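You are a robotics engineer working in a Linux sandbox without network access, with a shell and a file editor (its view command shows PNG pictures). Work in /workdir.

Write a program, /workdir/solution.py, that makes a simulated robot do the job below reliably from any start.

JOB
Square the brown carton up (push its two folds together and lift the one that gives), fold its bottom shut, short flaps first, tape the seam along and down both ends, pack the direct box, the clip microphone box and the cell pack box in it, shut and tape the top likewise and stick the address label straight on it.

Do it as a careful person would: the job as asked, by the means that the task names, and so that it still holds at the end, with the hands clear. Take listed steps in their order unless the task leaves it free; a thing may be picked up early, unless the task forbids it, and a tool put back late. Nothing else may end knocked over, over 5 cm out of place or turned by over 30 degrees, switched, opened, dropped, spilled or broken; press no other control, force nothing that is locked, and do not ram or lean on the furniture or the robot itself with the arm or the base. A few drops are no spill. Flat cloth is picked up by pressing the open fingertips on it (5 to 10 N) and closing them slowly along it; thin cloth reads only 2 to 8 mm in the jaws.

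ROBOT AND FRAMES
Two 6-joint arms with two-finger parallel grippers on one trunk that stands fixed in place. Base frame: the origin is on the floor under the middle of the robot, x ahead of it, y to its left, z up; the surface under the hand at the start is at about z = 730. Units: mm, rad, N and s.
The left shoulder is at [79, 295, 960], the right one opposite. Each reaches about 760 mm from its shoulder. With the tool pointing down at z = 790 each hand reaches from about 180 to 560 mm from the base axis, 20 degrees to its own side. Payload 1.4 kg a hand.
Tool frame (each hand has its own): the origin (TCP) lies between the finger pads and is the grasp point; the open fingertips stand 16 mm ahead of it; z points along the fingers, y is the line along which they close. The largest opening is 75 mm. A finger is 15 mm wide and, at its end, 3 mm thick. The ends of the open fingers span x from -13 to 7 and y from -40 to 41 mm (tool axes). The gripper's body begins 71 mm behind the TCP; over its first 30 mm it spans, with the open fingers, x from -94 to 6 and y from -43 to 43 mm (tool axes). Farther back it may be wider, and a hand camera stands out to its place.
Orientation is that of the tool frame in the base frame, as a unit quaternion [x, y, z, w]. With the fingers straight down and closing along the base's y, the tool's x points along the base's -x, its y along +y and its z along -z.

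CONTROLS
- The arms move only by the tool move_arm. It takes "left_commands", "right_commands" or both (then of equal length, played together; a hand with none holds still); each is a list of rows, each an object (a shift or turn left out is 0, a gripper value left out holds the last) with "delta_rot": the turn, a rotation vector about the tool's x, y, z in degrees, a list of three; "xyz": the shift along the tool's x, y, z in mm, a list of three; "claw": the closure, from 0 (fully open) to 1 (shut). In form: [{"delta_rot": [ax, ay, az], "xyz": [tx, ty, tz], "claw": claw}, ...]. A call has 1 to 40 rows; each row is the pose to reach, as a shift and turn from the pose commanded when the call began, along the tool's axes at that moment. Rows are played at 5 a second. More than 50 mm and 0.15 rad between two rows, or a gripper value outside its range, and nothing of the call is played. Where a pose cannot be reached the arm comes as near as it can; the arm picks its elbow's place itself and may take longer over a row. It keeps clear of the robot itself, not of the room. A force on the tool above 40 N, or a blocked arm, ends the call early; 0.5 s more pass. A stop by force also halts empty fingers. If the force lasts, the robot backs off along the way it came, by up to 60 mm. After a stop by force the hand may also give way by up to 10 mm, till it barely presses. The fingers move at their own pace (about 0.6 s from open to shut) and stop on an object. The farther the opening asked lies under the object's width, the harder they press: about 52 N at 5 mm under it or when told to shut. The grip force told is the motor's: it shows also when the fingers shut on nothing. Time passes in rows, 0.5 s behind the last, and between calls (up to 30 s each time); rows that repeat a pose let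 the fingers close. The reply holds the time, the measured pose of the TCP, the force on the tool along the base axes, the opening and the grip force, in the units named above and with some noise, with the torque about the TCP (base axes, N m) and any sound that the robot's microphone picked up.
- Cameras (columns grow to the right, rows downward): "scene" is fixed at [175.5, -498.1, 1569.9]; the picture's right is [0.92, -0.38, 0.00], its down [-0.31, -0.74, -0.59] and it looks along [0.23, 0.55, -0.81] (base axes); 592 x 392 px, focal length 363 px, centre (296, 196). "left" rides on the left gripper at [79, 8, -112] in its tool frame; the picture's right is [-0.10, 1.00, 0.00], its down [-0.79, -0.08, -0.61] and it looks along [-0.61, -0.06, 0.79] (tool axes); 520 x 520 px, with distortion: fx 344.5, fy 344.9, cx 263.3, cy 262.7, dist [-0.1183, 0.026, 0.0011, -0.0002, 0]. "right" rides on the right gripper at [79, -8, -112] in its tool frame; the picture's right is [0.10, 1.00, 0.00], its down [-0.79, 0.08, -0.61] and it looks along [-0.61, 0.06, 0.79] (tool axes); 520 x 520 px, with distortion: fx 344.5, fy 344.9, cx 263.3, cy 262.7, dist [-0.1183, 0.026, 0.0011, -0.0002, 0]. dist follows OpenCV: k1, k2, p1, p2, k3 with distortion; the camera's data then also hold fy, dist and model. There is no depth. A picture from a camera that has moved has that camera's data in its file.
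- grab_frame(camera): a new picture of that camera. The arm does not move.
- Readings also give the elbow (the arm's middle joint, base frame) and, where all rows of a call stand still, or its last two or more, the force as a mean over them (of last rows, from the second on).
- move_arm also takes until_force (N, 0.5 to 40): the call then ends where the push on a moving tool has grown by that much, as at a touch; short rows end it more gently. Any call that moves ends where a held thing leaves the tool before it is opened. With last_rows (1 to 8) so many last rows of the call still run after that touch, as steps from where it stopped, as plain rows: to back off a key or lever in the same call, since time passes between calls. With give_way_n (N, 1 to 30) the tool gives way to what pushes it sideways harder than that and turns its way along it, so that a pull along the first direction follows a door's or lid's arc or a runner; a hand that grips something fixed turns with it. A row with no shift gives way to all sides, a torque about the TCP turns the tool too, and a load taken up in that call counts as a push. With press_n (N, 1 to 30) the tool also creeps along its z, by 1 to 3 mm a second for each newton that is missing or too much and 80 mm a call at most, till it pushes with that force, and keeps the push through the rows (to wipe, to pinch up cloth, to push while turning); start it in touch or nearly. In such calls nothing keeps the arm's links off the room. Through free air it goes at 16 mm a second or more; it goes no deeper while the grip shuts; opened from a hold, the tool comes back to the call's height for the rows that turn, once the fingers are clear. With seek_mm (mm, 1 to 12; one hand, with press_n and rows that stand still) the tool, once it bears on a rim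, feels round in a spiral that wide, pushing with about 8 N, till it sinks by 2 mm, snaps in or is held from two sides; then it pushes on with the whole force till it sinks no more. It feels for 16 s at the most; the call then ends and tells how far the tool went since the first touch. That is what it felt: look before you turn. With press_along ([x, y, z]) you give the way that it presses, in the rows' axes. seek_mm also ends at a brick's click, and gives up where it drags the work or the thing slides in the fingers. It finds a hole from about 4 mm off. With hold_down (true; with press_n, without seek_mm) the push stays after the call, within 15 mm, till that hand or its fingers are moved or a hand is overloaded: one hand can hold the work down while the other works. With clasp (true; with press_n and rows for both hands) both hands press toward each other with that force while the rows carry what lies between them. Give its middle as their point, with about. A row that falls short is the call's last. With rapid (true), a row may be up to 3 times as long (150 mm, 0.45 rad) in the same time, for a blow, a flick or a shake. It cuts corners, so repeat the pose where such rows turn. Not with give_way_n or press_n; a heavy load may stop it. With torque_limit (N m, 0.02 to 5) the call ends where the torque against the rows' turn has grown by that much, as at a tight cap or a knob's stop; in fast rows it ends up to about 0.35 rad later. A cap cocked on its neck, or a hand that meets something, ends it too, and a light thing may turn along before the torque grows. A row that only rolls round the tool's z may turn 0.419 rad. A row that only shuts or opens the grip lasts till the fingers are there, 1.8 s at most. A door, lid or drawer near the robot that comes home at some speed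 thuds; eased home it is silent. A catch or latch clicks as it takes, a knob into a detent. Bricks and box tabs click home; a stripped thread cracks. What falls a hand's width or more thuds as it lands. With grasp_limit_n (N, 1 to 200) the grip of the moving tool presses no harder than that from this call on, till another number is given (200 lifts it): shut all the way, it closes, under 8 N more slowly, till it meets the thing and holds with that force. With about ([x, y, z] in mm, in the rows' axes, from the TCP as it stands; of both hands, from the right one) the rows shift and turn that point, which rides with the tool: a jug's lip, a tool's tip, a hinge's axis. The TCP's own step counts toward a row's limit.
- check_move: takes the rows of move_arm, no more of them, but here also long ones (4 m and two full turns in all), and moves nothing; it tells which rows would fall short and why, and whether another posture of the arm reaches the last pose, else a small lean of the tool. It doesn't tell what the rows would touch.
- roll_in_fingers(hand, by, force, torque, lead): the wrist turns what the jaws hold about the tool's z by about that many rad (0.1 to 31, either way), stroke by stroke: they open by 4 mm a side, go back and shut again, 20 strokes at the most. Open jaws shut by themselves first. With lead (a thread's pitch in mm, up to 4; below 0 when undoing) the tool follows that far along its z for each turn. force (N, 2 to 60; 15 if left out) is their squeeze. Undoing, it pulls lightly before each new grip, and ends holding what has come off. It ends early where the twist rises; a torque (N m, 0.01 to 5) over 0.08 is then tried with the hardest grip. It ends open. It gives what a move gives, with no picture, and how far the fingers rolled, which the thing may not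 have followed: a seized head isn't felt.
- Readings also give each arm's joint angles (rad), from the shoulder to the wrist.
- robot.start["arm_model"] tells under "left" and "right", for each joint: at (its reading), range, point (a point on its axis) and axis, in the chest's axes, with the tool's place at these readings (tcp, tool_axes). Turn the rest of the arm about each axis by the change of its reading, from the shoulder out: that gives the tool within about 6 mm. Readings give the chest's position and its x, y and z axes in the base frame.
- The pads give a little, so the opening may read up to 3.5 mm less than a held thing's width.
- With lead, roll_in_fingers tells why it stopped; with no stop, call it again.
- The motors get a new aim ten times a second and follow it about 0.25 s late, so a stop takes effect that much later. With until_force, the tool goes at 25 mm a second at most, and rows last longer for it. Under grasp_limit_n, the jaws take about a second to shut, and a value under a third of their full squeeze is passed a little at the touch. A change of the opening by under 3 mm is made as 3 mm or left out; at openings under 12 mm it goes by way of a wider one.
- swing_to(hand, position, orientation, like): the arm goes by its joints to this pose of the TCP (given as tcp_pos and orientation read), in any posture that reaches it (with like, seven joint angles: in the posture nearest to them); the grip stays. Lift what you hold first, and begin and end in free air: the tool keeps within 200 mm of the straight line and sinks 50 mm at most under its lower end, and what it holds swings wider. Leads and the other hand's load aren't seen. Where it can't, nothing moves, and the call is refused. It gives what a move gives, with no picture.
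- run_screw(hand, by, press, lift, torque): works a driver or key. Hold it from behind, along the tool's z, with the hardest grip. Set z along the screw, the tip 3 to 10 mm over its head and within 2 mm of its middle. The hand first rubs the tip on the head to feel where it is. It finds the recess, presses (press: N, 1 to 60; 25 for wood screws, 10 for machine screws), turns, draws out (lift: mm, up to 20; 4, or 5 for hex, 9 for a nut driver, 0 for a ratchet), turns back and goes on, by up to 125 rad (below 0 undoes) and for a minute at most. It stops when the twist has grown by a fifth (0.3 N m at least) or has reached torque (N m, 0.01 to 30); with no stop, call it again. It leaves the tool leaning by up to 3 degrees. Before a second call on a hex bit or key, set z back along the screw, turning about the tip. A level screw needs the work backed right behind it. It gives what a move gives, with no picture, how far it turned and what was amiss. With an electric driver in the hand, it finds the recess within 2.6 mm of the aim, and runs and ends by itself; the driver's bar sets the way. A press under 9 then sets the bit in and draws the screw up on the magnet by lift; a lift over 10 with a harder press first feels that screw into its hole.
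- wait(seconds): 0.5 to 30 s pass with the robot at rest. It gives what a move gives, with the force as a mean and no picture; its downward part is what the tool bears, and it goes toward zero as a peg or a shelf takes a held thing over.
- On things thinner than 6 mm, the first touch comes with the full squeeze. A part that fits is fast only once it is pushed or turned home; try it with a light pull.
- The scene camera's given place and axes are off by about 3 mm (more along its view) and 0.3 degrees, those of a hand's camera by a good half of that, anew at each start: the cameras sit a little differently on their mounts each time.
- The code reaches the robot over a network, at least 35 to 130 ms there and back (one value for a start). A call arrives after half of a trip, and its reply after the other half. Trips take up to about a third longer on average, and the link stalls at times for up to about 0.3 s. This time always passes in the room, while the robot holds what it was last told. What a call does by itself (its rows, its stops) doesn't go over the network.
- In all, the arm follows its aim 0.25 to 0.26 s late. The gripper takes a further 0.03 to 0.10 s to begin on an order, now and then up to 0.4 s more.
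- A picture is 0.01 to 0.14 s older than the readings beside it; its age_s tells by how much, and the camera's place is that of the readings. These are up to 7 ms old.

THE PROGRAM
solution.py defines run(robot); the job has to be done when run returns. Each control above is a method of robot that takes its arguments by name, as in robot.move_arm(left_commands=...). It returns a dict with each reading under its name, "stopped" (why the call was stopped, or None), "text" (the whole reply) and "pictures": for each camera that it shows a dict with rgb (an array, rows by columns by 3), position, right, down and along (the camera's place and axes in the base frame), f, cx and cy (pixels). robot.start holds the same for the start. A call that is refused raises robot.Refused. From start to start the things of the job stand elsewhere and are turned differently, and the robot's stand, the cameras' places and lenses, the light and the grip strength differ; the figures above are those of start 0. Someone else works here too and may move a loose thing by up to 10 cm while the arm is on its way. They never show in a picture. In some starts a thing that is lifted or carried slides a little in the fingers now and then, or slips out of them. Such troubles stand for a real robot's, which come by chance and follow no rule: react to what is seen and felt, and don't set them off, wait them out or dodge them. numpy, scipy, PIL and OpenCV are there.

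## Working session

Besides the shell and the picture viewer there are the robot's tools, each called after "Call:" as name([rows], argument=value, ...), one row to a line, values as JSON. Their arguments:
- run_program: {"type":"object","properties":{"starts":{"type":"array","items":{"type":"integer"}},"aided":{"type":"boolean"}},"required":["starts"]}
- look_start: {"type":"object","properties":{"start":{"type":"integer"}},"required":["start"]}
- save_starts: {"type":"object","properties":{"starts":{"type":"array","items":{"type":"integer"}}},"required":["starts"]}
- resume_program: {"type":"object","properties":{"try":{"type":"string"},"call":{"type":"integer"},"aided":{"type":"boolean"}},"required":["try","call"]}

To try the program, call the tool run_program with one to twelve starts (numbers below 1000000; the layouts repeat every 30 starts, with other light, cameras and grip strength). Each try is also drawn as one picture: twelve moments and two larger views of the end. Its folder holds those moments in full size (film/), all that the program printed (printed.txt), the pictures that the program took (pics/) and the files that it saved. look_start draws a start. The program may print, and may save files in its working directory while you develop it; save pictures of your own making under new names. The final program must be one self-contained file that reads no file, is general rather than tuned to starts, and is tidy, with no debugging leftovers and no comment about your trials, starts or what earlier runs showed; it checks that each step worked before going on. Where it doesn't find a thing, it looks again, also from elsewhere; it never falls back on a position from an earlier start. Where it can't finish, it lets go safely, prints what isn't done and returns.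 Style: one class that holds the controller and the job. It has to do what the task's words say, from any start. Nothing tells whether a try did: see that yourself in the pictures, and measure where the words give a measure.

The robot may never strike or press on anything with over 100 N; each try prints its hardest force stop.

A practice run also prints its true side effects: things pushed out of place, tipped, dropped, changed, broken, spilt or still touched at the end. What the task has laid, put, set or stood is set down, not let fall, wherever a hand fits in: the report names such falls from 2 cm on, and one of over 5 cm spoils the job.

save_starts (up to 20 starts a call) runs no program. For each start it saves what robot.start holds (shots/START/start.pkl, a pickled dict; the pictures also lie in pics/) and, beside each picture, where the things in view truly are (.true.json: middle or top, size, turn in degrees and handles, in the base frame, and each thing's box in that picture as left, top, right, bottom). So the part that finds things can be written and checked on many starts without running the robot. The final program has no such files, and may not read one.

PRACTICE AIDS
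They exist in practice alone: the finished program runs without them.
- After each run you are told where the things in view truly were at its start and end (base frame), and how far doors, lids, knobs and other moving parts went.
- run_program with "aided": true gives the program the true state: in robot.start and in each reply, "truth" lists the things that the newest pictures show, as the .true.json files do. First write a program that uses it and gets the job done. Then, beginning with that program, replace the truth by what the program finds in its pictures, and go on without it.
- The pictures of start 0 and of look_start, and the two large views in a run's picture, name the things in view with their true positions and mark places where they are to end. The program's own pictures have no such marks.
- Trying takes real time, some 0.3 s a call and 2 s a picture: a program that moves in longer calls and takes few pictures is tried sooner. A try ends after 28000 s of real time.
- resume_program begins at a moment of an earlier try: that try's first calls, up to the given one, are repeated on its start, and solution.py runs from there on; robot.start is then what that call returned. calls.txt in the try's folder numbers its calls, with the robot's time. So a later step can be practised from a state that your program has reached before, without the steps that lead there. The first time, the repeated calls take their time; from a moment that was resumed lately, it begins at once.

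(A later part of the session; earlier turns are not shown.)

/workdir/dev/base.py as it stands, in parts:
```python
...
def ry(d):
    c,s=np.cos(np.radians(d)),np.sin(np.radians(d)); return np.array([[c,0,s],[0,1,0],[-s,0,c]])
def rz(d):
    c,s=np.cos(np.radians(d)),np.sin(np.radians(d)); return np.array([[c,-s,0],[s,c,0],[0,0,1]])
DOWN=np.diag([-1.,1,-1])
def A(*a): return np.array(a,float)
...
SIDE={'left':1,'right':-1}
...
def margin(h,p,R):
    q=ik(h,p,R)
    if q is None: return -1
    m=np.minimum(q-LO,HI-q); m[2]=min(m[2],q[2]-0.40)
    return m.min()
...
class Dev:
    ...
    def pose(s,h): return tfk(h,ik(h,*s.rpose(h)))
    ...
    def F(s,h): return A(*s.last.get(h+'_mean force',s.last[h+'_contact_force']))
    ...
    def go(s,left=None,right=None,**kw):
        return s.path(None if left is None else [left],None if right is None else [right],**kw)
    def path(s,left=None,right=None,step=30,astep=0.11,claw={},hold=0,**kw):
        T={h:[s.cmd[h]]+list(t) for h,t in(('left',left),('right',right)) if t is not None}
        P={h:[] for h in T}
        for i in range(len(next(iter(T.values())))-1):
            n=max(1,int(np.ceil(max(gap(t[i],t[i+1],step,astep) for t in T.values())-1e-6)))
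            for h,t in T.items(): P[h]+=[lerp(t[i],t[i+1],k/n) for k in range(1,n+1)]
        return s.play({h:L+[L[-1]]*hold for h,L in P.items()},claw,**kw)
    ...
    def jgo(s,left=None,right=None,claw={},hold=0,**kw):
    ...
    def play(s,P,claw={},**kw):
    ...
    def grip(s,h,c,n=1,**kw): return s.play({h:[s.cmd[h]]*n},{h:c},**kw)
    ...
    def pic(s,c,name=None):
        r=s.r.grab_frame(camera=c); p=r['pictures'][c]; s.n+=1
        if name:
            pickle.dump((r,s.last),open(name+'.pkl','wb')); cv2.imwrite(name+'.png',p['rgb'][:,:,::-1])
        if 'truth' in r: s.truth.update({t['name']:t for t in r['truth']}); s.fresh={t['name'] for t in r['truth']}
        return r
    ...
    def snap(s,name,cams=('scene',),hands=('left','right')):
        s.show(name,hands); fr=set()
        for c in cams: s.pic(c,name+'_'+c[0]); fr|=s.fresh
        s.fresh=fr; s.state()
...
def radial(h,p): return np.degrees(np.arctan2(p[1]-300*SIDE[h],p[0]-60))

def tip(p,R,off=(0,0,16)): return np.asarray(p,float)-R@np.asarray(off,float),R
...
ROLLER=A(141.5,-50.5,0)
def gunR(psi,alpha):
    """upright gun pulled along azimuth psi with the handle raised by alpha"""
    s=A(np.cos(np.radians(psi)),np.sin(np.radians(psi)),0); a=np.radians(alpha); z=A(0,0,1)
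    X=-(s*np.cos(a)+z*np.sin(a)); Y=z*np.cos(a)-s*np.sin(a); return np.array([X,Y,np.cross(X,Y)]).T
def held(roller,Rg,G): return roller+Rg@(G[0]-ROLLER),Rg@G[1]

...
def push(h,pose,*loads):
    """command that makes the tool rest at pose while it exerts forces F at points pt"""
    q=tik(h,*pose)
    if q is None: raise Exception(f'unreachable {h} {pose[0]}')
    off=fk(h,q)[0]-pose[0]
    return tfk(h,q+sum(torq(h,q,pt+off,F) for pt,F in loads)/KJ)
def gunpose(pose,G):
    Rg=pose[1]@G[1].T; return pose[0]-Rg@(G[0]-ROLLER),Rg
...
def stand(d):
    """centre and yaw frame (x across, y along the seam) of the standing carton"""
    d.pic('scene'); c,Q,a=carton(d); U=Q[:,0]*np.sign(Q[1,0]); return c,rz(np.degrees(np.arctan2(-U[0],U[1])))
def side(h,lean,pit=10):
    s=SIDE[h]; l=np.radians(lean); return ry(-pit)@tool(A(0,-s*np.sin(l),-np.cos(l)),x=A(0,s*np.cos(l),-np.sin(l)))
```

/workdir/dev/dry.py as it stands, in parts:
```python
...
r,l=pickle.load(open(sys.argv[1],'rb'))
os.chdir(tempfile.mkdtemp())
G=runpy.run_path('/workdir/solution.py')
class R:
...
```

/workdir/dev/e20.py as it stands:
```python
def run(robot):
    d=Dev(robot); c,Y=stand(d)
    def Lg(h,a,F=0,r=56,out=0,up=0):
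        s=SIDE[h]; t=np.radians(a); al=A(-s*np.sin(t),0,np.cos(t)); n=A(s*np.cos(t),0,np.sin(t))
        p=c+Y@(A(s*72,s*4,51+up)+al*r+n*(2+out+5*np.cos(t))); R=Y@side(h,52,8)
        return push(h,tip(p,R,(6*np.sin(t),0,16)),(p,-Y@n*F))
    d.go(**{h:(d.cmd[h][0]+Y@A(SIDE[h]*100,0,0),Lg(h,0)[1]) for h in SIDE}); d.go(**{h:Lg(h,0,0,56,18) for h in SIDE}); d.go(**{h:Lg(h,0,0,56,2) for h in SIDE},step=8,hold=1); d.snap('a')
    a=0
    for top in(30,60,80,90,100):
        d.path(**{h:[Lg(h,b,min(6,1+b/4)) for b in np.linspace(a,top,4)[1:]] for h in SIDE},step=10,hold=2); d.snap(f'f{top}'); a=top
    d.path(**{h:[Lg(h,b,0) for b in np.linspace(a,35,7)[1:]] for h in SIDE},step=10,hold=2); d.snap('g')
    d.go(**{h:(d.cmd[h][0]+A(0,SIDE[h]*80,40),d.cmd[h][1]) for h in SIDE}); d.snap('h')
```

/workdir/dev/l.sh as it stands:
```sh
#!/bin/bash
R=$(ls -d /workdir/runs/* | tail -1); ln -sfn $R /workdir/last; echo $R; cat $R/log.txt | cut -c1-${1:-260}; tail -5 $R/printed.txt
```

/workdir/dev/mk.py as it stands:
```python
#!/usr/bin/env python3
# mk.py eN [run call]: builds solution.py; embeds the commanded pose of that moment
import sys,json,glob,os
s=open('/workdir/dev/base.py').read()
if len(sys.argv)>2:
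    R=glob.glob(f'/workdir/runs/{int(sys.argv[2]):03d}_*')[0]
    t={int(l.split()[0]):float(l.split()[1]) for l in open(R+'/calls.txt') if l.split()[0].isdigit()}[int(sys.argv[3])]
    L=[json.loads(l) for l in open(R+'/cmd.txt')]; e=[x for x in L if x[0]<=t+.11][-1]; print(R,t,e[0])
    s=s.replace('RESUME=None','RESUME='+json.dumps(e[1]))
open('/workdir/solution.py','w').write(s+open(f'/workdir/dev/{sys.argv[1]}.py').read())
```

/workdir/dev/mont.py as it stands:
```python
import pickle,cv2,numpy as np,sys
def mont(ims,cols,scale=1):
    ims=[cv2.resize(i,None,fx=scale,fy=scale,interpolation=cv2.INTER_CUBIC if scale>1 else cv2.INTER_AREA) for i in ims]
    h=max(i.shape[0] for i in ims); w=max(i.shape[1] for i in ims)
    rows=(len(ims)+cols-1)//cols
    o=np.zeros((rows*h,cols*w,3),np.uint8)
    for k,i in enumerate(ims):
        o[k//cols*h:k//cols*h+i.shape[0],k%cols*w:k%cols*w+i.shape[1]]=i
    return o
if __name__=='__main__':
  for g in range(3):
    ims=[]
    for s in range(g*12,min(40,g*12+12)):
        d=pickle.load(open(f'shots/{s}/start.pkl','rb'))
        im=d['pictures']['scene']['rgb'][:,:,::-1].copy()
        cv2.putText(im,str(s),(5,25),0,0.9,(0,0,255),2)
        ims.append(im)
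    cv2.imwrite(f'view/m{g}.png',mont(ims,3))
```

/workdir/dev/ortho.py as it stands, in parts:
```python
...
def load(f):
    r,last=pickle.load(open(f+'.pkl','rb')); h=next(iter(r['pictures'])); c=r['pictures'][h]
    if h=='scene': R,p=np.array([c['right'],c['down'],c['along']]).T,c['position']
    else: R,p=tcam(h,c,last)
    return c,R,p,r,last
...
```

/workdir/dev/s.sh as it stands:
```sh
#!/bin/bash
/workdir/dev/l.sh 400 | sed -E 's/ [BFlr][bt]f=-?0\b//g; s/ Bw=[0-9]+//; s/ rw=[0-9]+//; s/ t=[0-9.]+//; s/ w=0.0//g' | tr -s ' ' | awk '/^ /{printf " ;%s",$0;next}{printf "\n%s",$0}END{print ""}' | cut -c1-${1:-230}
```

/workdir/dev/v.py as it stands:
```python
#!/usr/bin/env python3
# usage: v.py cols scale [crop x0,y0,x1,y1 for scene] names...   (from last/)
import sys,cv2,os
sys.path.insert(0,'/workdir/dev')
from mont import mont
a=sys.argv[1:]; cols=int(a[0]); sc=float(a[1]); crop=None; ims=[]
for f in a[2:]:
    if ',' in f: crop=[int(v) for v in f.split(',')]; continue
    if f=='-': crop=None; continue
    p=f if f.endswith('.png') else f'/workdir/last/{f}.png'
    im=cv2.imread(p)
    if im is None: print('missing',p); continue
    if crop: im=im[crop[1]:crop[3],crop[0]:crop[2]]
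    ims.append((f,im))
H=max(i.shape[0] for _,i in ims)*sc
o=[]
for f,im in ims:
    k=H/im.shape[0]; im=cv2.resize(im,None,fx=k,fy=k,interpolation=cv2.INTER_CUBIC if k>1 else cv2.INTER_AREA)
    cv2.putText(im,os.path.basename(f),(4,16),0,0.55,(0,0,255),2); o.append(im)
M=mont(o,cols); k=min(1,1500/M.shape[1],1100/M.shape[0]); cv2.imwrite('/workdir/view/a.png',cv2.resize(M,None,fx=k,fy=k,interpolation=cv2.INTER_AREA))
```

```bash
cd /workdir && dev/s.sh 110
```

```text
/workdir/runs/043_start16
f0 n=3 ; Bbf=-2 Btf=1 Fbf=-2 Ftf=1 lbf=140 lw=87 rbf=136 C[ 438 -110 851.] U[ 0.02 1 -0 ] H[-0 -0 -1.]
g0 n=5 ; Bbf=-2 Btf=1 Fbf=-2 Ftf=1 lbf=79 lw=87 rbf=77 C[ 438 -110 851.] U[0.02 1 0 ] H[ 0 0 -1.]
h0 n=7 ; Bbf=-2 Btf=1 Fbf=-2 Ftf=1 lbf=79 lw=87 rbf=77 C[ 438 -110 851.] U[0.02 1 0 ] H[ 0 0 -1.]
f1 n=10 ; Bbf=-2 Btf=1 Fbf=-2 Ftf=1 lbf=140 lw=87 rbf=137 C[ 438 -110 851.] U[ 0.02 1 -0 ] H[-0 -0 -1.]
g1 n=12 ; Bbf=-2 Btf=1 Fbf=-2 Ftf=1 lbf=83 lw=87 rbf=81 C[ 438 -110 851.] U[0.02 1 0 ] H[ 0 0 -1.]
h1 n=14 ; Bbf=-2 Btf=1 Fbf=-2 Ftf=1 lbf=83 lw=87 rbf=81 C[ 438 -110 851.] U[0.02 1 0 ] H[ 0 0 -1.]
f2 n=16 ; Bbf=-2 Btf=1 Fbf=-2 Ftf=1 lbf=140 lw=87 rbf=136 C[ 438 -110 851.] U[ 0.01 1 -0 ] H[-0 -0 -1.]
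g2 n=18 ; Bbf=-2 Btf=1 Fbf=-2 Ftf=1 lbf=83 lw=87 rbf=81 C[ 439 -110 851.] U[0.01 1 0 ] H[ 0 0 -1.]
h2 n=20 ; Bbf=-2 Btf=1 Fbf=-2 Ftf=1 lbf=83 lw=87 rbf=81 C[ 439 -110 851.] U[0.01 1 0 ] H[ 0 0 -1.]
f3 n=22 ; Bbf=-2 Btf=1 Fbf=-2 lbf=150 lw=87 rbf=147 C[ 439 -110 851.] U[ 0.01 1 -0 ] H[-0 -0 -1.]
g3 n=24 ; Bbf=-2 Btf=2 Fbf=-2 lbf=86 lw=87 rbf=85 C[ 440 -110 851.] U[0.01 1 0 ] H[ 0 0 -1.]
h3 n=26 ; Bbf=-2 Btf=2 Fbf=-2 lbf=86 lw=87 rbf=85 C[ 440 -110 851.] U[0.01 1 0 ] H[ 0 0 -1.]
```

```bash
cd /workdir
tail -10 runs/043_start16/calls.txt; python3 - <<'E'
s=open('/workdir/dev/e20.py').read()
s=s.replace("    d.go(**{h:(d.cmd[h][0]+Y@A(SIDE[h]*100","    d.go(**{h:(d.cmd[h][0]+A(0,SIDE[h]*50,65),d.cmd[h][1]) for h in SIDE})\n    d.go(**{h:(d.cmd[h][0]+Y@A(SIDE[h]*100")
s=s.replace("d.snap(f'f{top}'); a=top","d.snap(f'f{top}'); a=top\n        if abs(d.F('right')).max()>11: return")
s=s.replace("(30,60,80,90,100)","(30,45,60,80,90,100)")
open('/workdir/dev/e20.py','w').write(s)
E
dev/mk.py e20 43 118; dev/dry.py runs/043_start16/h2_s.pkl
```

```text
115 212.9 s move_arm
116 213.0 s grab_frame
117 223.5 s wait
118 223.6 s grab_frame
119 227.4 s move_arm
120 227.4 s grab_frame
121 229.4 s move_arm
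122 229.4 s grab_frame
123 240.0 s wait
124 240.1 s grab_frame
/workdir/runs/043_start16 223.6 212.9
dry ok
```

Call:
resume_program(try="043_start16", call=118, aided=true)

```text
start 16: the program ran to its end; ended at 240 s after 18 calls; force stops 0; side effects: post back bottom is still touched; post front bottom is still touched; picture: runs/044_start16/film.png
truly, at the start (base frame, mm): brown carton middle [438.0, -86.0, 732.0], turned -90.0 degrees; direct box middle [439.0, 210.0, 748.0], turned 133.0 degrees; brown carton inside top [393.0, -86.0, 803.0], turned -90.0 degrees; clip microphone box middle [405.0, 83.0, 746.0], turned -1.0 degrees; cell pack box middle [526.0, 56.0, 745.0], turned -176.0 degrees; address label middle [621.0, 104.0, 805.0], turned -90.0 degrees; brown carton front bottom flap middle [352.0, -86.0, 732.0], turned to 0.0 degrees (shut 90.0, open 0.0); brown carton left bottom flap middle [356.0, -56.0, 738.0], turned to 0.0 degrees (shut 90.0, open 0.0); brown carton back bottom flap middle [352.0, -226.0, 741.0], turned to 0.0 degrees (shut 90.0, open 0.0); brown carton left wall middle [438.0, -56.0, 738.0], turned to 2.0 degrees (shut 90.0, open 0.0); brown carton back wall middle [438.0, -226.0, 741.0], turned to 178.0 degrees (shut 90.0, open 0.0); brown carton left top flap middle [520.0, -56.0, 738.0], turned to 0.0 degrees (shut 90.0, open 0.0); brown carton front top flap middle [524.0, -86.0, 732.0], turned to 0.0 degrees (shut 90.0, open 0.0); brown carton back top flap middle [524.0, -226.0, 741.0], turned to 0.0 degrees (shut 90.0, open 0.0); blue tape gun middle [462.0, -472.0, 759.0], turned 10.0 degrees; label feeder middle [659.0, 104.0, 767.0], turned -90.0 degrees
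truly, at the end (base frame, mm): brown carton middle [366.0, -109.0, 851.0], turned -90.0 degrees; direct box middle [476.0, 301.0, 748.0], turned 141.0 degrees; brown carton inside top [438.0, -109.0, 896.0], turned -90.0 degrees; clip microphone box middle [429.0, 279.0, 746.0], turned -39.0 degrees; cell pack box middle [551.0, 170.0, 745.0], turned 134.0 degrees; address label middle [621.0, 104.0, 805.0], turned -90.0 degrees; brown carton back bottom flap middle [474.0, -109.0, 902.0], turned to 90.3 degrees (shut 90.0, open 0.0); brown carton front bottom flap middle [402.0, -109.0, 902.0], turned to 90.3 degrees (shut 90.0, open 0.0); brown carton left bottom flap middle [438.0, -43.0, 898.0], turned to 90.0 degrees (shut 90.0, open 0.0); brown carton right bottom flap middle [437.0, -175.0, 898.0], turned to 90.0 degrees (shut 90.0, open 0.0); brown carton back wall middle [510.0, -109.0, 851.0], turned to 90.1 degrees (shut 90.0, open 0.0); brown carton left wall middle [438.0, -7.0, 851.0], turned to 89.9 degrees (shut 90.0, open 0.0); brown carton right wall middle [437.0, -211.0, 851.0], turned to 89.9 degrees (shut 90.0, open 0.0); brown carton front top flap middle [366.0, -109.0, 765.0], turned to 0.6 degrees (shut 90.0, open 0.0); brown carton left top flap middle [438.0, -7.0, 769.0], turned to 0.0 degrees (shut 90.0, open 0.0); label feeder middle [659.0, 104.0, 767.0], turned -90.0 degrees
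truly, parts that move: brown carton front bottom flap turns from 90 (shut) to 0 (open) degrees: 0 at the start, -1.5 to 90.3 on the way, 90.3 at the end; brown carton left bottom flap turns from 90 (shut) to 0 (open) degrees: 0 at the start, 0 to 140 on the way, 90 at the end; brown carton back bottom flap turns from 90 (shut) to 0 (open) degrees: 0 at the start, -1.5 to 90.3 on the way, 90.3 at the end; brown carton left wall turns from 90 (shut) to 0 (open) degrees: 2 at the start, 2 to 89.9 on the way, 89.9 at the end; brown carton back wall turns from 90 (shut) to 0 (open) degrees: 178 at the start, 90.1 to 178 on the way, 90.1 at the end; brown carton left top flap turns from 90 (shut) to 0 (open) degrees: 0 at the start, 0 to 0 on the way, 0 at the end; brown carton front top flap turns from 90 (shut) to 0 (open) degrees: 0 at the start, 0 to 1.3 on the way, 0.6 at the end; brown carton back top flap turns from 90 (shut) to 0 (open) degrees: 0 at the start, 0 to 1.5 on the way, 1.1 at the end
```

```bash
cd /workdir && dev/s.sh 270; dev/mk.py e20 43 123
```

```text
/workdir/runs/044_start16
a n=5 | l p=[521 -94 969] e=[3 1 1] er=0.7 F=[ 7 -3 2] | r p=[ 356 -126 967] e=[ 0 -0 -1] er=0.3 F=[-2 1 -0] w=0.1 ; Btf=1 Fbf=-1 Ftf=1 lbf=83 lw=87 rbf=81 C[ 437 -110 851.] U[0.01 1 0 ] H[ 0 0 -1.]
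f30 n=7 | l p=[487 -92 962] e=[26 -1 10] er=7.4 F=[7 2 3] | r p=[ 385 -127 964] e=[-20 2 -2] er=5.4 F=[-7 -2 5] ; Bbf=26 Btf=1 Fbf=25 Ftf=1 lbf=83 lw=90 rbf=83 C[ 438 -109 851.] U[0 1 0.] H[ 0 0 -1.]
f45 n=9 | l p=[483 -92 959] e=[34 -3 17] er=9.5 F=[7 3 6] | r p=[ 388 -125 958] e=[-24 6 3] er=7.0 F=[-9 -3 7] ; Bbf=29 Btf=2 Fbf=29 lbf=84 lw=90 rbf=84 C[ 439 -109 851.] U[0 1 0.] H[ 0 0 -1.]
f60 n=11 | l p=[467 -92 944] e=[25 -5 14] er=7.2 F=[ 6 -0 5] | r p=[ 403 -125 944] e=[-14 6 4] er=4.5 F=[-6 -0 5] ; Bbf=56 Btf=1 Fbf=54 lbf=87 lw=90 rbf=87 C[ 438 -109 851.] U[0 1 0.] H[-0 0 -1.]
f80 n=13 | l p=[449 -92 921] e=[ 8 -7 11] er=3.7 F=[ 2 -1 5] | r p=[ 414 -123 928] e=[-1 8 9] er=2.9 F=[-1 -0 6] w=0.1 ; Bbf=86 Fbf=77 Ftf=1 lbf=89 lw=90 rbf=89 C[ 438 -109 851.] U[0 1 0.] H[-0 0 -1.]
f90 n=15 | l p=[451 -94 915] e=[ 8 -9 15] er=4.3 F=[0 2 7] | r p=[ 418 -122 918] e=[ 5 9 10] er=3.9 F=[ 1 -1 8] w=0.1 ; Bbf=90 Fbf=88 Ftf=1 lbf=90 lw=90 rbf=90 C[ 438 -109 851.] U[0 1 0.] H[-0 0 -1.]
f100 n=17 | l p=[459 -98 914] e=[ 11 -13 22] er=6.6 F=[-1 4 9] | r p=[ 419 -118 914] e=[12 12 18] er=6.3 F=[ 1 -4 12] w=0.1 ; Bbf=90 Fbf=90 Ftf=1 lbf=90 lw=90 rbf=90 C[ 438 -109 851.] U[0 1 0.] H[-0 0 -1.]
/workdir/runs/043_start16 240.0 229.4
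```

Call:
resume_program(try="043_start16", call=123, aided=true)

```text
start 16: the program ran to its end; ended at 256 s after 18 calls; force stops 0; side effects: post back bottom is still touched; post front bottom is still touched; picture: runs/045_start16/film.png
truly, at the start (base frame, mm): brown carton middle [438.0, -86.0, 732.0], turned -90.0 degrees; direct box middle [439.0, 210.0, 748.0], turned 133.0 degrees; brown carton inside top [393.0, -86.0, 803.0], turned -90.0 degrees; clip microphone box middle [405.0, 83.0, 746.0], turned -1.0 degrees; cell pack box middle [526.0, 56.0, 745.0], turned -176.0 degrees; address label middle [621.0, 104.0, 805.0], turned -90.0 degrees; brown carton front bottom flap middle [352.0, -86.0, 732.0], turned to 0.0 degrees (shut 90.0, open 0.0); brown carton left bottom flap middle [356.0, -56.0, 738.0], turned to 0.0 degrees (shut 90.0, open 0.0); brown carton back bottom flap middle [352.0, -226.0, 741.0], turned to 0.0 degrees (shut 90.0, open 0.0); brown carton left wall middle [438.0, -56.0, 738.0], turned to 2.0 degrees (shut 90.0, open 0.0); brown carton back wall middle [438.0, -226.0, 741.0], turned to 178.0 degrees (shut 90.0, open 0.0); brown carton left top flap middle [520.0, -56.0, 738.0], turned to 0.0 degrees (shut 90.0, open 0.0); brown carton front top flap middle [524.0, -86.0, 732.0], turned to 0.0 degrees (shut 90.0, open 0.0); brown carton back top flap middle [524.0, -226.0, 741.0], turned to 0.0 degrees (shut 90.0, open 0.0); blue tape gun middle [462.0, -472.0, 759.0], turned 10.0 degrees; label feeder middle [659.0, 104.0, 767.0], turned -90.0 degrees
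truly, at the end (base frame, mm): brown carton middle [367.0, -108.0, 851.0], turned -90.0 degrees; direct box middle [476.0, 301.0, 748.0], turned 141.0 degrees; brown carton inside top [439.0, -107.0, 896.0], turned -90.0 degrees; clip microphone box middle [429.0, 279.0, 746.0], turned -39.0 degrees; cell pack box middle [551.0, 170.0, 745.0], turned 134.0 degrees; address label middle [621.0, 104.0, 805.0], turned -90.0 degrees; brown carton back bottom flap middle [475.0, -110.0, 902.0], turned to 90.3 degrees (shut 90.0, open 0.0); brown carton front bottom flap middle [403.0, -107.0, 902.0], turned to 90.3 degrees (shut 90.0, open 0.0); brown carton right bottom flap middle [440.0, -175.0, 898.0], turned to 90.0 degrees (shut 90.0, open 0.0); brown carton left bottom flap middle [438.0, -42.0, 898.0], turned to 90.0 degrees (shut 90.0, open 0.0); brown carton back wall middle [511.0, -109.0, 851.0], turned to 91.2 degrees (shut 90.0, open 0.0); brown carton left wall middle [438.0, -7.0, 851.0], turned to 88.8 degrees (shut 90.0, open 0.0); brown carton right wall middle [439.0, -210.0, 851.0], turned to 88.8 degrees (shut 90.0, open 0.0); brown carton front top flap middle [367.0, -108.0, 765.0], turned to 0.6 degrees (shut 90.0, open 0.0); brown carton left top flap middle [438.0, -7.0, 769.0], turned to 0.0 degrees (shut 90.0, open 0.0); label feeder middle [659.0, 104.0, 767.0], turned -90.0 degrees
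truly, parts that move: brown carton front bottom flap turns from 90 (shut) to 0 (open) degrees: 0 at the start, -1.5 to 90.3 on the way, 90.3 at the end; brown carton left bottom flap turns from 90 (shut) to 0 (open) degrees: 0 at the start, 0 to 150.1 on the way, 90 at the end; brown carton back bottom flap turns from 90 (shut) to 0 (open) degrees: 0 at the start, -1.5 to 90.3 on the way, 90.3 at the end; brown carton left wall turns from 90 (shut) to 0 (open) degrees: 2 at the start, 2 to 88.9 on the way, 88.8 at the end; brown carton back wall turns from 90 (shut) to 0 (open) degrees: 178 at the start, 91.1 to 178 on the way, 91.2 at the end; brown carton left top flap turns from 90 (shut) to 0 (open) degrees: 0 at the start, 0 to 0 on the way, 0 at the end; brown carton front top flap turns from 90 (shut) to 0 (open) degrees: 0 at the start, -0.1 to 1.2 on the way, 0.6 at the end; brown carton back top flap turns from 90 (shut) to 0 (open) degrees: 0 at the start, 0 to 1.6 on the way, 0.5 at the end
```

```bash
cd /workdir && dev/s.sh 270
```

```text
/workdir/runs/045_start16
a n=5 | l p=[522 -95 969] e=[ 2 -1 1] er=0.4 F=[ 3 -2 3] | r p=[ 357 -125 968] e=[-0 0 0] er=0.2 F=[-2 0 -0] w=0.1 ; Bbf=1 Btf=1 Fbf=-2 Ftf=1 lbf=86 lw=87 rbf=85 C[ 439 -110 851.] U[0.01 1 0 ] H[ 0 0 -1.]
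f30 n=7 | l p=[488 -93 963] e=[26 -2 11] er=7.4 F=[ 8 -0 4] | r p=[ 388 -127 964] e=[-18 3 -2] er=5.3 F=[-7 -2 4] ; Bbf=26 Btf=1 Fbf=25 lbf=86 lw=89 rbf=86 C[ 440 -108 851.] U[-0 1 0.] H[ 0 0 -1.]
f45 n=9 | l p=[477 -93 955] e=[26 -4 13] er=7.9 F=[6 1 5] | r p=[ 398 -127 957] e=[-15 4 2] er=4.2 F=[-6 -2 4] ; Bbf=39 Btf=1 Fbf=40 lbf=87 lw=89 rbf=87 C[ 439 -108 851.] U[-0.01 1 0 ] H[ 0 0 -1.]
f60 n=11 | l p=[465 -92 942] e=[22 -6 13] er=6.6 F=[ 6 -0 5] | r p=[ 408 -126 945] e=[-9 5 4] er=2.8 F=[-5 -1 4] ; Bbf=61 Btf=1 Fbf=58 lbf=88 lw=89 rbf=88 C[ 439 -108 851.] U[-0.01 1 0 ] H[ 0 0 -1.]
f80 n=13 | l p=[451 -92 921] e=[ 9 -6 10] er=4.0 F=[ 2 -1 4] | r p=[ 415 -122 927] e=[-1 9 8] er=2.6 F=[-1 -1 6] w=0.1 ; Bbf=86 Fbf=78 Ftf=1 lbf=89 lw=89 rbf=90 C[ 439 -108 851.] U[-0.01 1 0 ] H[-0 0 -1.]
f90 n=15 | l p=[453 -94 915] e=[ 8 -9 14] er=4.6 F=[1 0 7] | r p=[ 418 -123 918] e=[ 4 8 11] er=3.4 F=[ 0 -1 7] w=0.1 ; Bbf=90 Fbf=88 Ftf=1 lbf=90 lw=89 rbf=90 C[ 439 -108 851.] U[-0.01 1 0 ] H[-0 0 -1.]
f100 n=17 | l p=[460 -98 914] e=[ 10 -13 22] er=6.3 F=[-1 3 10] | r p=[ 420 -119 914] e=[12 11 18] er=6.2 F=[ 1 -3 12] w=0.1 ; Bbf=90 Fbf=90 Ftf=1 lbf=90 lw=89 rbf=90 C[ 439 -108 851.] U[-0.01 1 0 ] H[-0 0 -1.]
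```

```bash
cd /workdir
cat > dev/k6.py <<'E'
import sys; sys.path.insert(0,'/workdir/dev')
from base import *
for X in(-40,):
 for eps in(0,15):
  G=(A(X,-17,-2),ry(-eps)@rz(180)@DOWN)
  for c in(A(439,-108,0),A(480,-108,0),A(480,-160,0),A(520,-160,0)):
   for psi in(90,105,120):
    for top in(906,836):
      s=rz(psi)@A(1,0,0); m=[]
      for y,z,al in((-130,-50,88),(-116,0,88),(-100,12,70),(0,12,60),(104,12,50),(116,-50,45),(116,-50,65)):
        m.append(margin('right',*held(c+s*y+A(0,0,top+z),gunR(psi,al),G)))
      if top==906: o=f'{X} {eps} {c[:2]} {psi} {np.array(m)}'
      else: print(o,np.array(m))
E
python3 dev/k6.py; tail -2 runs/045_start16/calls.txt
```

```text
-40 0 [ 439. -108.] 90 [0.36 0.53 0.65 0.63 0.44 0.42 0.49] [0.2  0.31 0.45 0.62 0.44 0.42 0.49]
-40 0 [ 439. -108.] 105 [0.5  0.63 0.65 0.77 0.65 0.6  0.7 ] [0.31 0.44 0.44 0.59 0.62 0.41 0.42]
-40 0 [ 439. -108.] 120 [0.7  0.79 0.7  0.65 0.81 0.53 0.63] [0.37 0.6  0.51 0.47 0.52 0.23 0.31]
-40 0 [ 480. -108.] 90 [0.49 0.64 0.76 0.71 0.52 0.49 0.57] [0.31 0.45 0.58 0.65 0.52 0.49 0.57]
-40 0 [ 480. -108.] 105 [0.64 0.76 0.77 0.88 0.74 0.68 0.73] [0.35 0.59 0.58 0.61 0.65 0.46 0.46]
-40 0 [ 480. -108.] 120 [0.72 0.93 0.83 0.75 0.84 0.55 0.67] [0.43 0.63 0.65 0.58 0.54 0.27 0.34]
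-40 0 [ 480. -160.] 90 [0.48 0.62 0.69 0.82 0.58 0.54 0.64] [0.31 0.43 0.5  0.61 0.58 0.54 0.5 ]
-40 0 [ 480. -160.] 105 [0.66 0.77 0.72 0.75 0.8  0.6  0.68] [0.36 0.6  0.53 0.59 0.58 0.34 0.38]
-40 0 [ 480. -160.] 120 [0.73 0.83 0.81 0.66 0.71 0.5  0.56] [0.44 0.64 0.63 0.48 0.5  0.16 0.29]
-40 0 [ 520. -160.] 90 [0.62 0.75 0.82 0.89 0.65 0.61 0.71] [0.34 0.58 0.64 0.65 0.65 0.61 0.56]
-40 0 [ 520. -160.] 105 [0.72 0.91 0.86 0.87 0.88 0.63 0.71] [0.41 0.62 0.65 0.61 0.61 0.39 0.43]
-40 0 [ 520. -160.] 120 [0.77 0.85 0.96 0.78 0.8  0.52 0.66] [0.52 0.69 0.67 0.59 0.52 0.21 0.32]
-40 15 [ 439. -108.] 90 [0.61 0.8  0.89 0.54 0.33 0.29 0.45] [0.4  0.55 0.7  0.54 0.33 0.29 0.45]
-40 15 [ 439. -108.] 105 [0.73 0.89 0.91 0.81 0.5  0.44 0.64] [0.54 0.66 0.67 0.81 0.5  0.44 0.64]
-40 15 [ 439. -108.] 120 [0.92 1.03 0.94 0.9  0.7  0.62 0.88] [0.75 0.84 0.71 0.68 0.7  0.62 0.72]
-40 15 [ 480. -108.] 90 [0.73 0.91 0.96 0.61 0.39 0.35 0.51] [0.53 0.67 0.82 0.61 0.39 0.35 0.51]
-40 15 [ 480. -108.] 105 [0.87 1.02 1.03 0.89 0.58 0.52 0.73] [0.7  0.8  0.8  0.89 0.58 0.52 0.73]
-40 15 [ 480. -108.] 120 [1.   1.03 1.07 1.   0.8  0.72 0.96] [0.92 1.   0.85 0.79 0.8  0.72 0.81]
-40 15 [ 480. -160.] 90 [0.72 0.89 0.97 0.7  0.45 0.39 0.57] [0.53 0.66 0.74 0.7  0.45 0.39 0.57]
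-40 15 [ 480. -160.] 105 [0.89 1.03 0.98 1.   0.64 0.57 0.8 ] [0.71 0.81 0.74 0.81 0.64 0.57 0.8 ]
-40 15 [ 480. -160.] 120 [0.87 0.9  1.04 0.89 0.87 0.77 0.8 ] [0.87 0.9  0.82 0.67 0.78 0.69 0.63]
-40 15 [ 520. -160.] 90 [0.85 1.02 1.09 0.77 0.51 0.45 0.64] [0.68 0.79 0.87 0.77 0.51 0.45 0.64]
-40 15 [ 520. -160.] 105 [1.04 1.18 1.11 1.07 0.71 0.64 0.87] [0.88 0.97 0.89 0.94 0.71 0.64 0.87]
-40 15 [ 520. -160.] 120 [0.89 0.91 1.19 1.01 0.96 0.87 0.89] [0.89 0.91 0.97 0.8  0.87 0.69 0.74]
140 255.9 s move_arm
141 256.0 s grab_frame
```

```bash
cd /workdir && cat >> dev/base.py <<'E'
GX=-42
G1=(A(GX-30,-17,-2),DOWN); G2=(A(GX,-17,-2),rz(180)@DOWN)
def lying(c,yaw,G,up=0): R=rz(yaw); return A(c[0],c[1],759+up)+R@G[0],R@G[1]
def takegun(d):
    d.pic('scene'); t=d.truth['blue tape gun']; c=A(*t['centre']); yaw=t['yaw']
    d.jgo(right=lying(c,yaw,G1,110),claw={'right':.1}); d.go(right=lying(c,yaw,G1),step=15,hold=1); d.grip('right',1,2,grasp_limit_n=200)
    p=lying(c,yaw,G1)[0]+A(20,20,0); y2=radial('right',p)+88; c2=p-rz(y2)@G1[0]
    W=lambda P,cc,y:push('right',P,(A(cc[0],cc[1],759)+rz(y)@A(25,0,0),A(0,0,3.5)))
    d.go(right=W(lying(c,yaw,G1,15),c,yaw),step=8); d.go(right=W(lying(c2,y2,G1,15),c2,y2)); d.go(right=lying(c2,y2,G1),step=5,hold=1); d.grip('right',.1,3)
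    d.go(right=lying(c2,y2,G1,70)); d.jgo(right=lying(c2,y2,G2,70)); d.pic('scene'); t=d.truth['blue tape gun']; print(c2,y2,t['centre'],t['yaw']); c2=A(*t['centre']); y2=t['yaw']
    d.go(right=lying(c2,y2,G2,-3),step=15,hold=1); d.grip('right',1,3)
    d.go(right=W(lying(c2,y2,G2,120),c2,y2),step=15)
def gun(p,Rg,F=None,W=3.5):
    """command for the roller at p pressing with F"""
    L=[(p+Rg@(A(25,0,0)-ROLLER),A(0,0,W))]+([(p,F)] if F is not None else [])
    return push('right',held(p,Rg,G2),*L)
def gshow(d):
    r,Rg=gunpose(d.pose('right'),G2); t=d.truth['blue tape gun']; r2=A(*t['centre'])+Rg@ROLLER
    print('    roller',r.round(0),'true~',r2.round(0),'al',round(np.degrees(np.arcsin(-Rg[2,0])),1))
E
cat > dev/e22.py <<'E'
def run(robot):
    d=Dev(robot); c,Y=stand(d)
    d.go(**{h:tip(c+Y@A(SIDE[h]*28,SIDE[h]*15,110),side(h,52,8)) for h in SIDE},step=10)
    d.go(**{h:tip(c+Y@A(0,SIDE[h]*110,125),side(h,52,8)) for h in SIDE}); d.snap('a',hands=())
    d.jgo(right=(A(400,-400,950),DOWN))
    takegun(d); d.snap('b',hands=['right']); gshow(d)
    c,Y=stand(d)
    def H(a,F=0,r=52,up=0):
        t=np.radians(a); p=c+Y@A(0,80,51+r*np.cos(t)+2*np.sin(t)+up); w=2*(72-r*np.sin(t))
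        return push('left',tip(p,Y@side('left',45,0),(6,0,16)),(p,A(0,0,-F))),1-w/75
    d.go(left=H(48,0,52,25)[0],claw={'left':H(48)[1]})
    S=[H(a,np.interp(a,(45,90),(0,10))) for a in np.linspace(45,90,10)]
    d.play({'left':[s[0] for s in S]+[S[-1][0]]*2},{'left':[s[1] for s in S]+[S[-1][1]]*2}); d.snap('c',('scene','left'))
    psi=90+np.degrees(np.arctan2(Y[1,0],Y[0,0]))
    d.jgo(right=gun(c+Y@A(0,-230,40),gunR(psi,75))); d.go(right=gun(c+Y@A(0,-140,0),gunR(psi,90)),hold=2); d.snap('d',('scene','left','right')); gshow(d)
E
dev/mk.py e22 45 141; dev/dry.py runs/045_start16/f100_s.pkl
```

```text
/workdir/runs/045_start16 256.0 255.9
a n=3 t=255.9
    Bbf=90 Bw=91 Fbf=90 Ftf=1 lbf=90 ltf=0 lw=89 rbf=90 rw=89 C[ 439 -108  851.] U[-0.01  1    0  ] H[-0  0 -1.]

[(249, "takegun(d); d.snap('b',hands=['right']); gshow(d)"), (229, "d.pic('scene'); t=d.truth['blue tape gun']; c=A(*t['centre']); yaw=t['yaw']")]
DRY FAIL KeyError('blue tape gun')
```

```bash
cd /workdir && python3 - <<'E'
s=open('dev/dry.py').read()
s=s.replace("os.chdir(","T={t['name']:t for t in pickle.load(open('/workdir/runs/034_start16/r2_s.pkl','rb'))[0]['truth'] if 'carton' not in t['name']}; T.update({t['name']:t for t in r['truth']}); r['truth']=list(T.values())\nos.chdir(")
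open('dev/dry.py','w').write(s)
s=open('dev/base.py').read()
s=s.replace("print(c2,y2,t['centre'],t['yaw']); c2=A(*t['centre']); y2=t['yaw']","print(c2,y2,t['centre'],t['yaw'])\n    if abs(t['yaw']-y2)<15: c2=A(*t['centre']); y2=t['yaw']")
open('dev/base.py','w').write(s)
E
dev/mk.py e22 45 141; dev/dry.py runs/045_start16/f100_s.pkl
```

```text
/workdir/runs/045_start16 256.0 255.9
dry ok
```

Call:
resume_program(try="045_start16", call=141, aided=true)

```text
start 16: the program ran to its end; ended at 299 s after 30 calls; force stops 0; side effects: post back bottom is still touched; post front bottom is still touched; post gun is still touched; picture: runs/046_start16/film.png
truly, at the start (base frame, mm): brown carton middle [438.0, -86.0, 732.0], turned -90.0 degrees; direct box middle [439.0, 210.0, 748.0], turned 133.0 degrees; brown carton inside top [393.0, -86.0, 803.0], turned -90.0 degrees; clip microphone box middle [405.0, 83.0, 746.0], turned -1.0 degrees; cell pack box middle [526.0, 56.0, 745.0], turned -176.0 degrees; address label middle [621.0, 104.0, 805.0], turned -90.0 degrees; brown carton front bottom flap middle [352.0, -86.0, 732.0], turned to 0.0 degrees (shut 90.0, open 0.0); brown carton left bottom flap middle [356.0, -56.0, 738.0], turned to 0.0 degrees (shut 90.0, open 0.0); brown carton back bottom flap middle [352.0, -226.0, 741.0], turned to 0.0 degrees (shut 90.0, open 0.0); brown carton left wall middle [438.0, -56.0, 738.0], turned to 2.0 degrees (shut 90.0, open 0.0); brown carton back wall middle [438.0, -226.0, 741.0], turned to 178.0 degrees (shut 90.0, open 0.0); brown carton left top flap middle [520.0, -56.0, 738.0], turned to 0.0 degrees (shut 90.0, open 0.0); brown carton front top flap middle [524.0, -86.0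, 732.0], turned to 0.0 degrees (shut 90.0, open 0.0); brown carton back top flap middle [524.0, -226.0, 741.0], turned to 0.0 degrees (shut 90.0, open 0.0); blue tape gun middle [462.0, -472.0, 759.0], turned 10.0 degrees; label feeder middle [659.0, 104.0, 767.0], turned -90.0 degrees
truly, at the end (base frame, mm): brown carton middle [365.0, -108.0, 851.0], turned -89.0 degrees; direct box middle [476.0, 301.0, 748.0], turned 141.0 degrees; brown carton inside top [437.0, -107.0, 896.0], turned -89.0 degrees; clip microphone box middle [429.0, 279.0, 746.0], turned -39.0 degrees; cell pack box middle [551.0, 170.0, 745.0], turned 134.0 degrees; address label middle [621.0, 104.0, 805.0], turned -90.0 degrees; brown carton left bottom flap middle [436.0, -42.0, 898.0], turned to 90.0 degrees (shut 90.0, open 0.0); blue tape gun middle [433.0, -298.0, 992.0], turned 167.0 degrees; brown carton left wall middle [436.0, -6.0, 851.0], turned to 88.9 degrees (shut 90.0, open 0.0); brown carton front bottom flap middle [401.0, -107.0, 902.0], turned to 89.7 degrees (shut 90.0, open 0.0); brown carton back bottom flap middle [473.0, -109.0, 902.0], turned to 90.3 degrees (shut 90.0, open 0.0); brown carton back wall middle [509.0, -109.0, 851.0], turned to 91.1 degrees (shut 90.0, open 0.0); brown carton left top flap middle [436.0, -6.0, 769.0], turned to 0.0 degrees (shut 90.0, open 0.0); brown carton right bottom flap middle [438.0, -174.0, 898.0], turned to 90.0 degrees (shut 90.0, open 0.0); brown carton front top flap middle [366.0, -108.0, 765.0], turned to 0.8 degrees (shut 90.0, open 0.0); brown carton right wall middle [438.0, -210.0, 851.0], turned to 88.9 degrees (shut 90.0, open 0.0)
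truly, parts that move: brown carton front bottom flap turns from 90 (shut) to 0 (open) degrees: 0 at the start, -1.5 to 90.3 on the way, 89.7 at the end; brown carton left bottom flap turns from 90 (shut) to 0 (open) degrees: 0 at the start, 0 to 90 on the way, 90 at the end; brown carton back bottom flap turns from 90 (shut) to 0 (open) degrees: 0 at the start, -1.5 to 90.3 on the way, 90.3 at the end; brown carton left wall turns from 90 (shut) to 0 (open) degrees: 2 at the start, 2 to 88.9 on the way, 88.9 at the end; brown carton back wall turns from 90 (shut) to 0 (open) degrees: 178 at the start, 91.1 to 178 on the way, 91.1 at the end; brown carton left top flap turns from 90 (shut) to 0 (open) degrees: 0 at the start, 0 to 0 on the way, 0 at the end; brown carton front top flap turns from 90 (shut) to 0 (open) degrees: 0 at the start, -0.1 to 0.8 on the way, 0.8 at the end; brown carton back top flap turns from 90 (shut) to 0 (open) degrees: 0 at the start, 0 to 1.6 on the way, 0.3 at the end
```

```bash
cd /workdir && dev/s.sh 270; dev/v.py 3 0.8 c_l d_l d_r 170,0,520,330 a_s b_s d_s 2>/dev/null
```

```text
/workdir/runs/046_start16
a n=3 ; Bbf=50 Fbf=49 Ftf=1 lbf=88 lw=89 rbf=88 C[ 439 -108 851.] U[-0.01 1 0 ] H[ 0 0 -1.]
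[ 434.22 -410.07 759. ] 60.89102588255055 [433.0, -409.0, 759.0] 60.0
b n=19 | r p=[ 427 -456 875] e=[-3 -5 -5] er=2.2 F=[-0 1 -4] w=21.8 ; Bbf=50 Fbf=49 Ftf=1 lbf=88 lw=89 rbf=88 C[ 438 -108 851.] U[-0.01 1 0 ] H[-0 0 -1.] ; roller [ 549. -314. 876.] true~ [ 546. -314. 878.] al 0.5
c n=23 | l p=[434 -16 915] e=[ 8 -12 15] er=5.0 F=[-0 0 11] w=40.3 | r p=[ 427 -456 875] e=[-3 -6 -5] er=2.2 F=[ 1 -0 -5] w=21.8 ; Bbf=90 Fbf=90 Ftf=1 lbf=90 lw=89 rbf=90 C[ 437 -108 851.] U[-0.01 1 0 ] H[-0 0 -1.]
d n=27 | l p=[434 -16 915] e=[ 8 -13 15] er=5.2 F=[-0 0 10] w=40.5 | r p=[ 441 -281 1034] e=[ -3 -0 -20] er=4.9 F=[ 0 0 -3] w=21.8 ; Bbf=90 Fbf=90 Ftf=1 lbf=90 lw=89 rbf=90 C[ 437 -108 851.] U[-0.01 1 0 ] H[-0 0 -1.] ; roller [ 436. -248. 850.] true~ [ 431. -248. 850.] 
```

View /workdir/view/a.png

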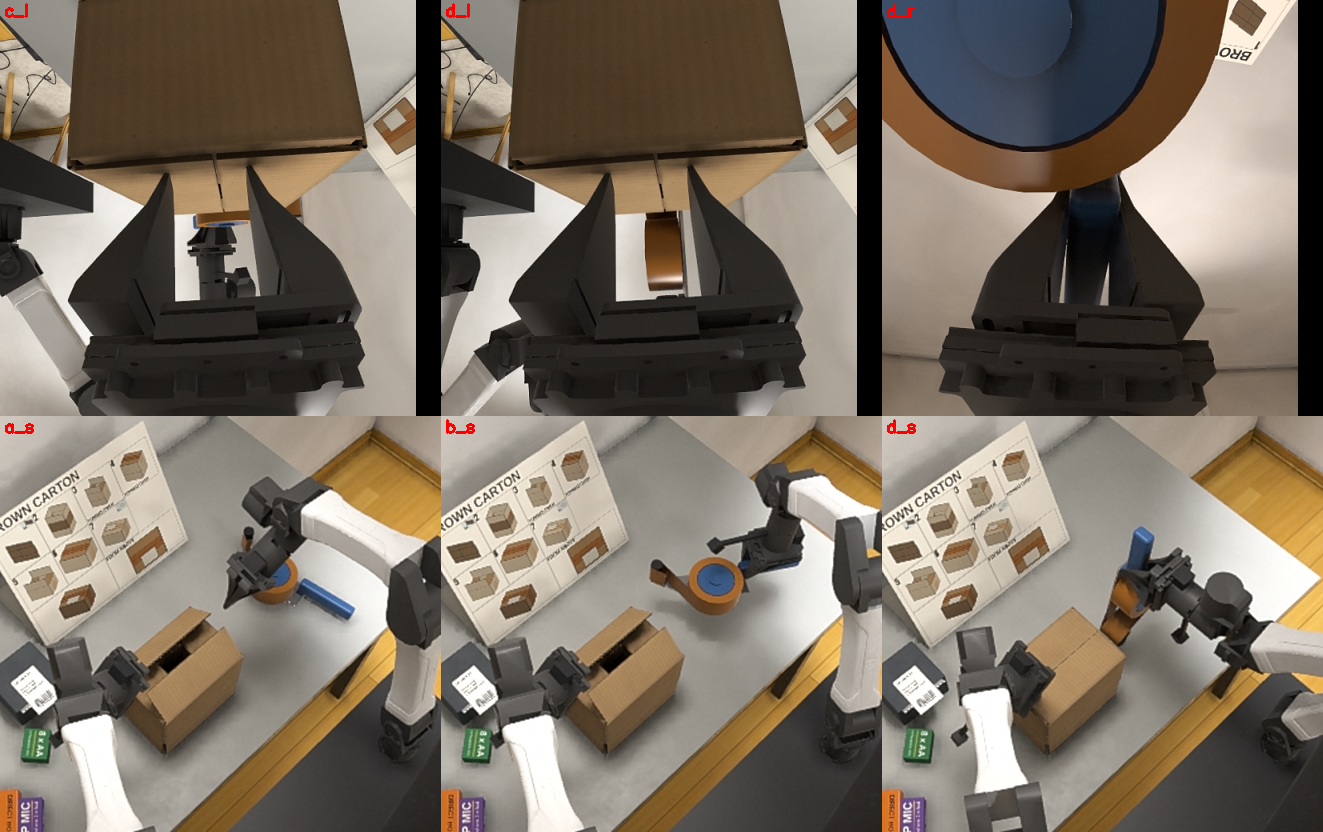

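```bash
cd /workdir
cat > dev/e23.py <<'E'
def run(robot):
    d=Dev(robot); c,Y=stand(d); psi=90+np.degrees(np.arctan2(Y[1,0],Y[0,0]))
    def P(y,z,al,Fy=0,Fz=0): return gun(c+Y@A(4,y,55+z),gunR(psi,al),Y@A(0,Fy,Fz))
    def S(n): d.snap(n,('scene',),['right']); gshow(d)
    d.go(right=P(-118,-50,90),step=6,hold=1); d.go(right=P(-116,-50,90,5),step=4,hold=3); S('a')
    d.go(right=P(-116,-25,90,5),step=5,hold=1); S('b')
    d.go(right=P(-116,-2,88,5),step=5,hold=1); S('c')
    d.path(right=[P(-104-12*np.cos(t),12*np.sin(t),88-8*t,5*np.cos(t),-6*np.sin(t)) for t in np.linspace(0,np.pi/2,6)],step=6,hold=1); S('d')
    d.go(right=P(-50,12,70,2,-8),step=6,hold=1); S('e'); d.pic('left','e_l')
    d.go(right=P(-50,50,70),step=6,hold=1); S('f'); d.pic('left','f_l')
E
tail -1 runs/046_start16/calls.txt; dev/mk.py e23 46 171; dev/dry.py runs/046_start16/d_s.pkl
```

```text
171 299.0 s grab_frame
/workdir/runs/046_start16 299.0 298.8
dry ok
```

Call:
resume_program(try="046_start16", call=171, aided=true)

```text
start 16: the program ran to its end; ended at 316 s after 16 calls; force stops 0; side effects: post back bottom is still touched; post front bottom is still touched; picture: runs/047_start16/film.png
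truly, at the start (base frame, mm): brown carton middle [438.0, -86.0, 732.0], turned -90.0 degrees; direct box middle [439.0, 210.0, 748.0], turned 133.0 degrees; brown carton inside top [393.0, -86.0, 803.0], turned -90.0 degrees; clip microphone box middle [405.0, 83.0, 746.0], turned -1.0 degrees; cell pack box middle [526.0, 56.0, 745.0], turned -176.0 degrees; address label middle [621.0, 104.0, 805.0], turned -90.0 degrees; brown carton front bottom flap middle [352.0, -86.0, 732.0], turned to 0.0 degrees (shut 90.0, open 0.0); brown carton left bottom flap middle [356.0, -56.0, 738.0], turned to 0.0 degrees (shut 90.0, open 0.0); brown carton back bottom flap middle [352.0, -226.0, 741.0], turned to 0.0 degrees (shut 90.0, open 0.0); brown carton left wall middle [438.0, -56.0, 738.0], turned to 2.0 degrees (shut 90.0, open 0.0); brown carton back wall middle [438.0, -226.0, 741.0], turned to 178.0 degrees (shut 90.0, open 0.0); brown carton left top flap middle [520.0, -56.0, 738.0], turned to 0.0 degrees (shut 90.0, open 0.0); brown carton front top flap middle [524.0, -86.0, 732.0], turned to 0.0 degrees (shut 90.0, open 0.0); brown carton back top flap middle [524.0, -226.0, 741.0], turned to 0.0 degrees (shut 90.0, open 0.0); blue tape gun middle [462.0, -472.0, 759.0], turned 10.0 degrees; label feeder middle [659.0, 104.0, 767.0], turned -90.0 degrees
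truly, at the end (base frame, mm): brown carton middle [367.0, -107.0, 851.0], turned -90.0 degrees; direct box middle [476.0, 301.0, 748.0], turned 141.0 degrees; brown carton inside top [439.0, -107.0, 896.0], turned -90.0 degrees; clip microphone box middle [429.0, 279.0, 746.0], turned -39.0 degrees; cell pack box middle [551.0, 170.0, 745.0], turned 134.0 degrees; address label middle [621.0, 104.0, 805.0], turned -90.0 degrees; brown carton left bottom flap middle [438.0, -42.0, 898.0], turned to 90.0 degrees (shut 90.0, open 0.0); brown carton left wall middle [438.0, -6.0, 851.0], turned to 88.9 degrees (shut 90.0, open 0.0); brown carton front bottom flap middle [403.0, -107.0, 902.0], turned to 89.7 degrees (shut 90.0, open 0.0); brown carton back bottom flap middle [475.0, -109.0, 902.0], turned to 90.3 degrees (shut 90.0, open 0.0); brown carton back wall middle [511.0, -109.0, 851.0], turned to 91.1 degrees (shut 90.0, open 0.0); brown carton left top flap middle [438.0, -6.0, 769.0], turned to 0.0 degrees (shut 90.0, open 0.0); brown carton right bottom flap middle [440.0, -174.0, 898.0], turned to 90.0 degrees (shut 90.0, open 0.0); brown carton front top flap middle [367.0, -108.0, 765.0], turned to 0.4 degrees (shut 90.0, open 0.0); brown carton right wall middle [440.0, -210.0, 851.0], turned to 88.9 degrees (shut 90.0, open 0.0); label feeder middle [659.0, 104.0, 767.0], turned -90.0 degrees
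truly, parts that move: brown carton front bottom flap turns from 90 (shut) to 0 (open) degrees: 0 at the start, 0 to 90.3 on the way, 89.7 at the end; brown carton left bottom flap turns from 90 (shut) to 0 (open) degrees: 0 at the start, 0 to 90 on the way, 90 at the end; brown carton back bottom flap turns from 90 (shut) to 0 (open) degrees: 0 at the start, 0 to 90.3 on the way, 90.3 at the end; brown carton left wall turns from 90 (shut) to 0 (open) degrees: 2 at the start, 2 to 88.9 on the way, 88.9 at the end; brown carton back wall turns from 90 (shut) to 0 (open) degrees: 178 at the start, 91.1 to 178 on the way, 91.1 at the end; brown carton left top flap turns from 90 (shut) to 0 (open) degrees: 0 at the start, 0 to 0 on the way, 0 at the end; brown carton front top flap turns from 90 (shut) to 0 (open) degrees: 0 at the start, 0 to 0.6 on the way, 0.4 at the end; brown carton back top flap turns from 90 (shut) to 0 (open) degrees: 0 at the start, 0 to 0 on the way, 0 at the end
```

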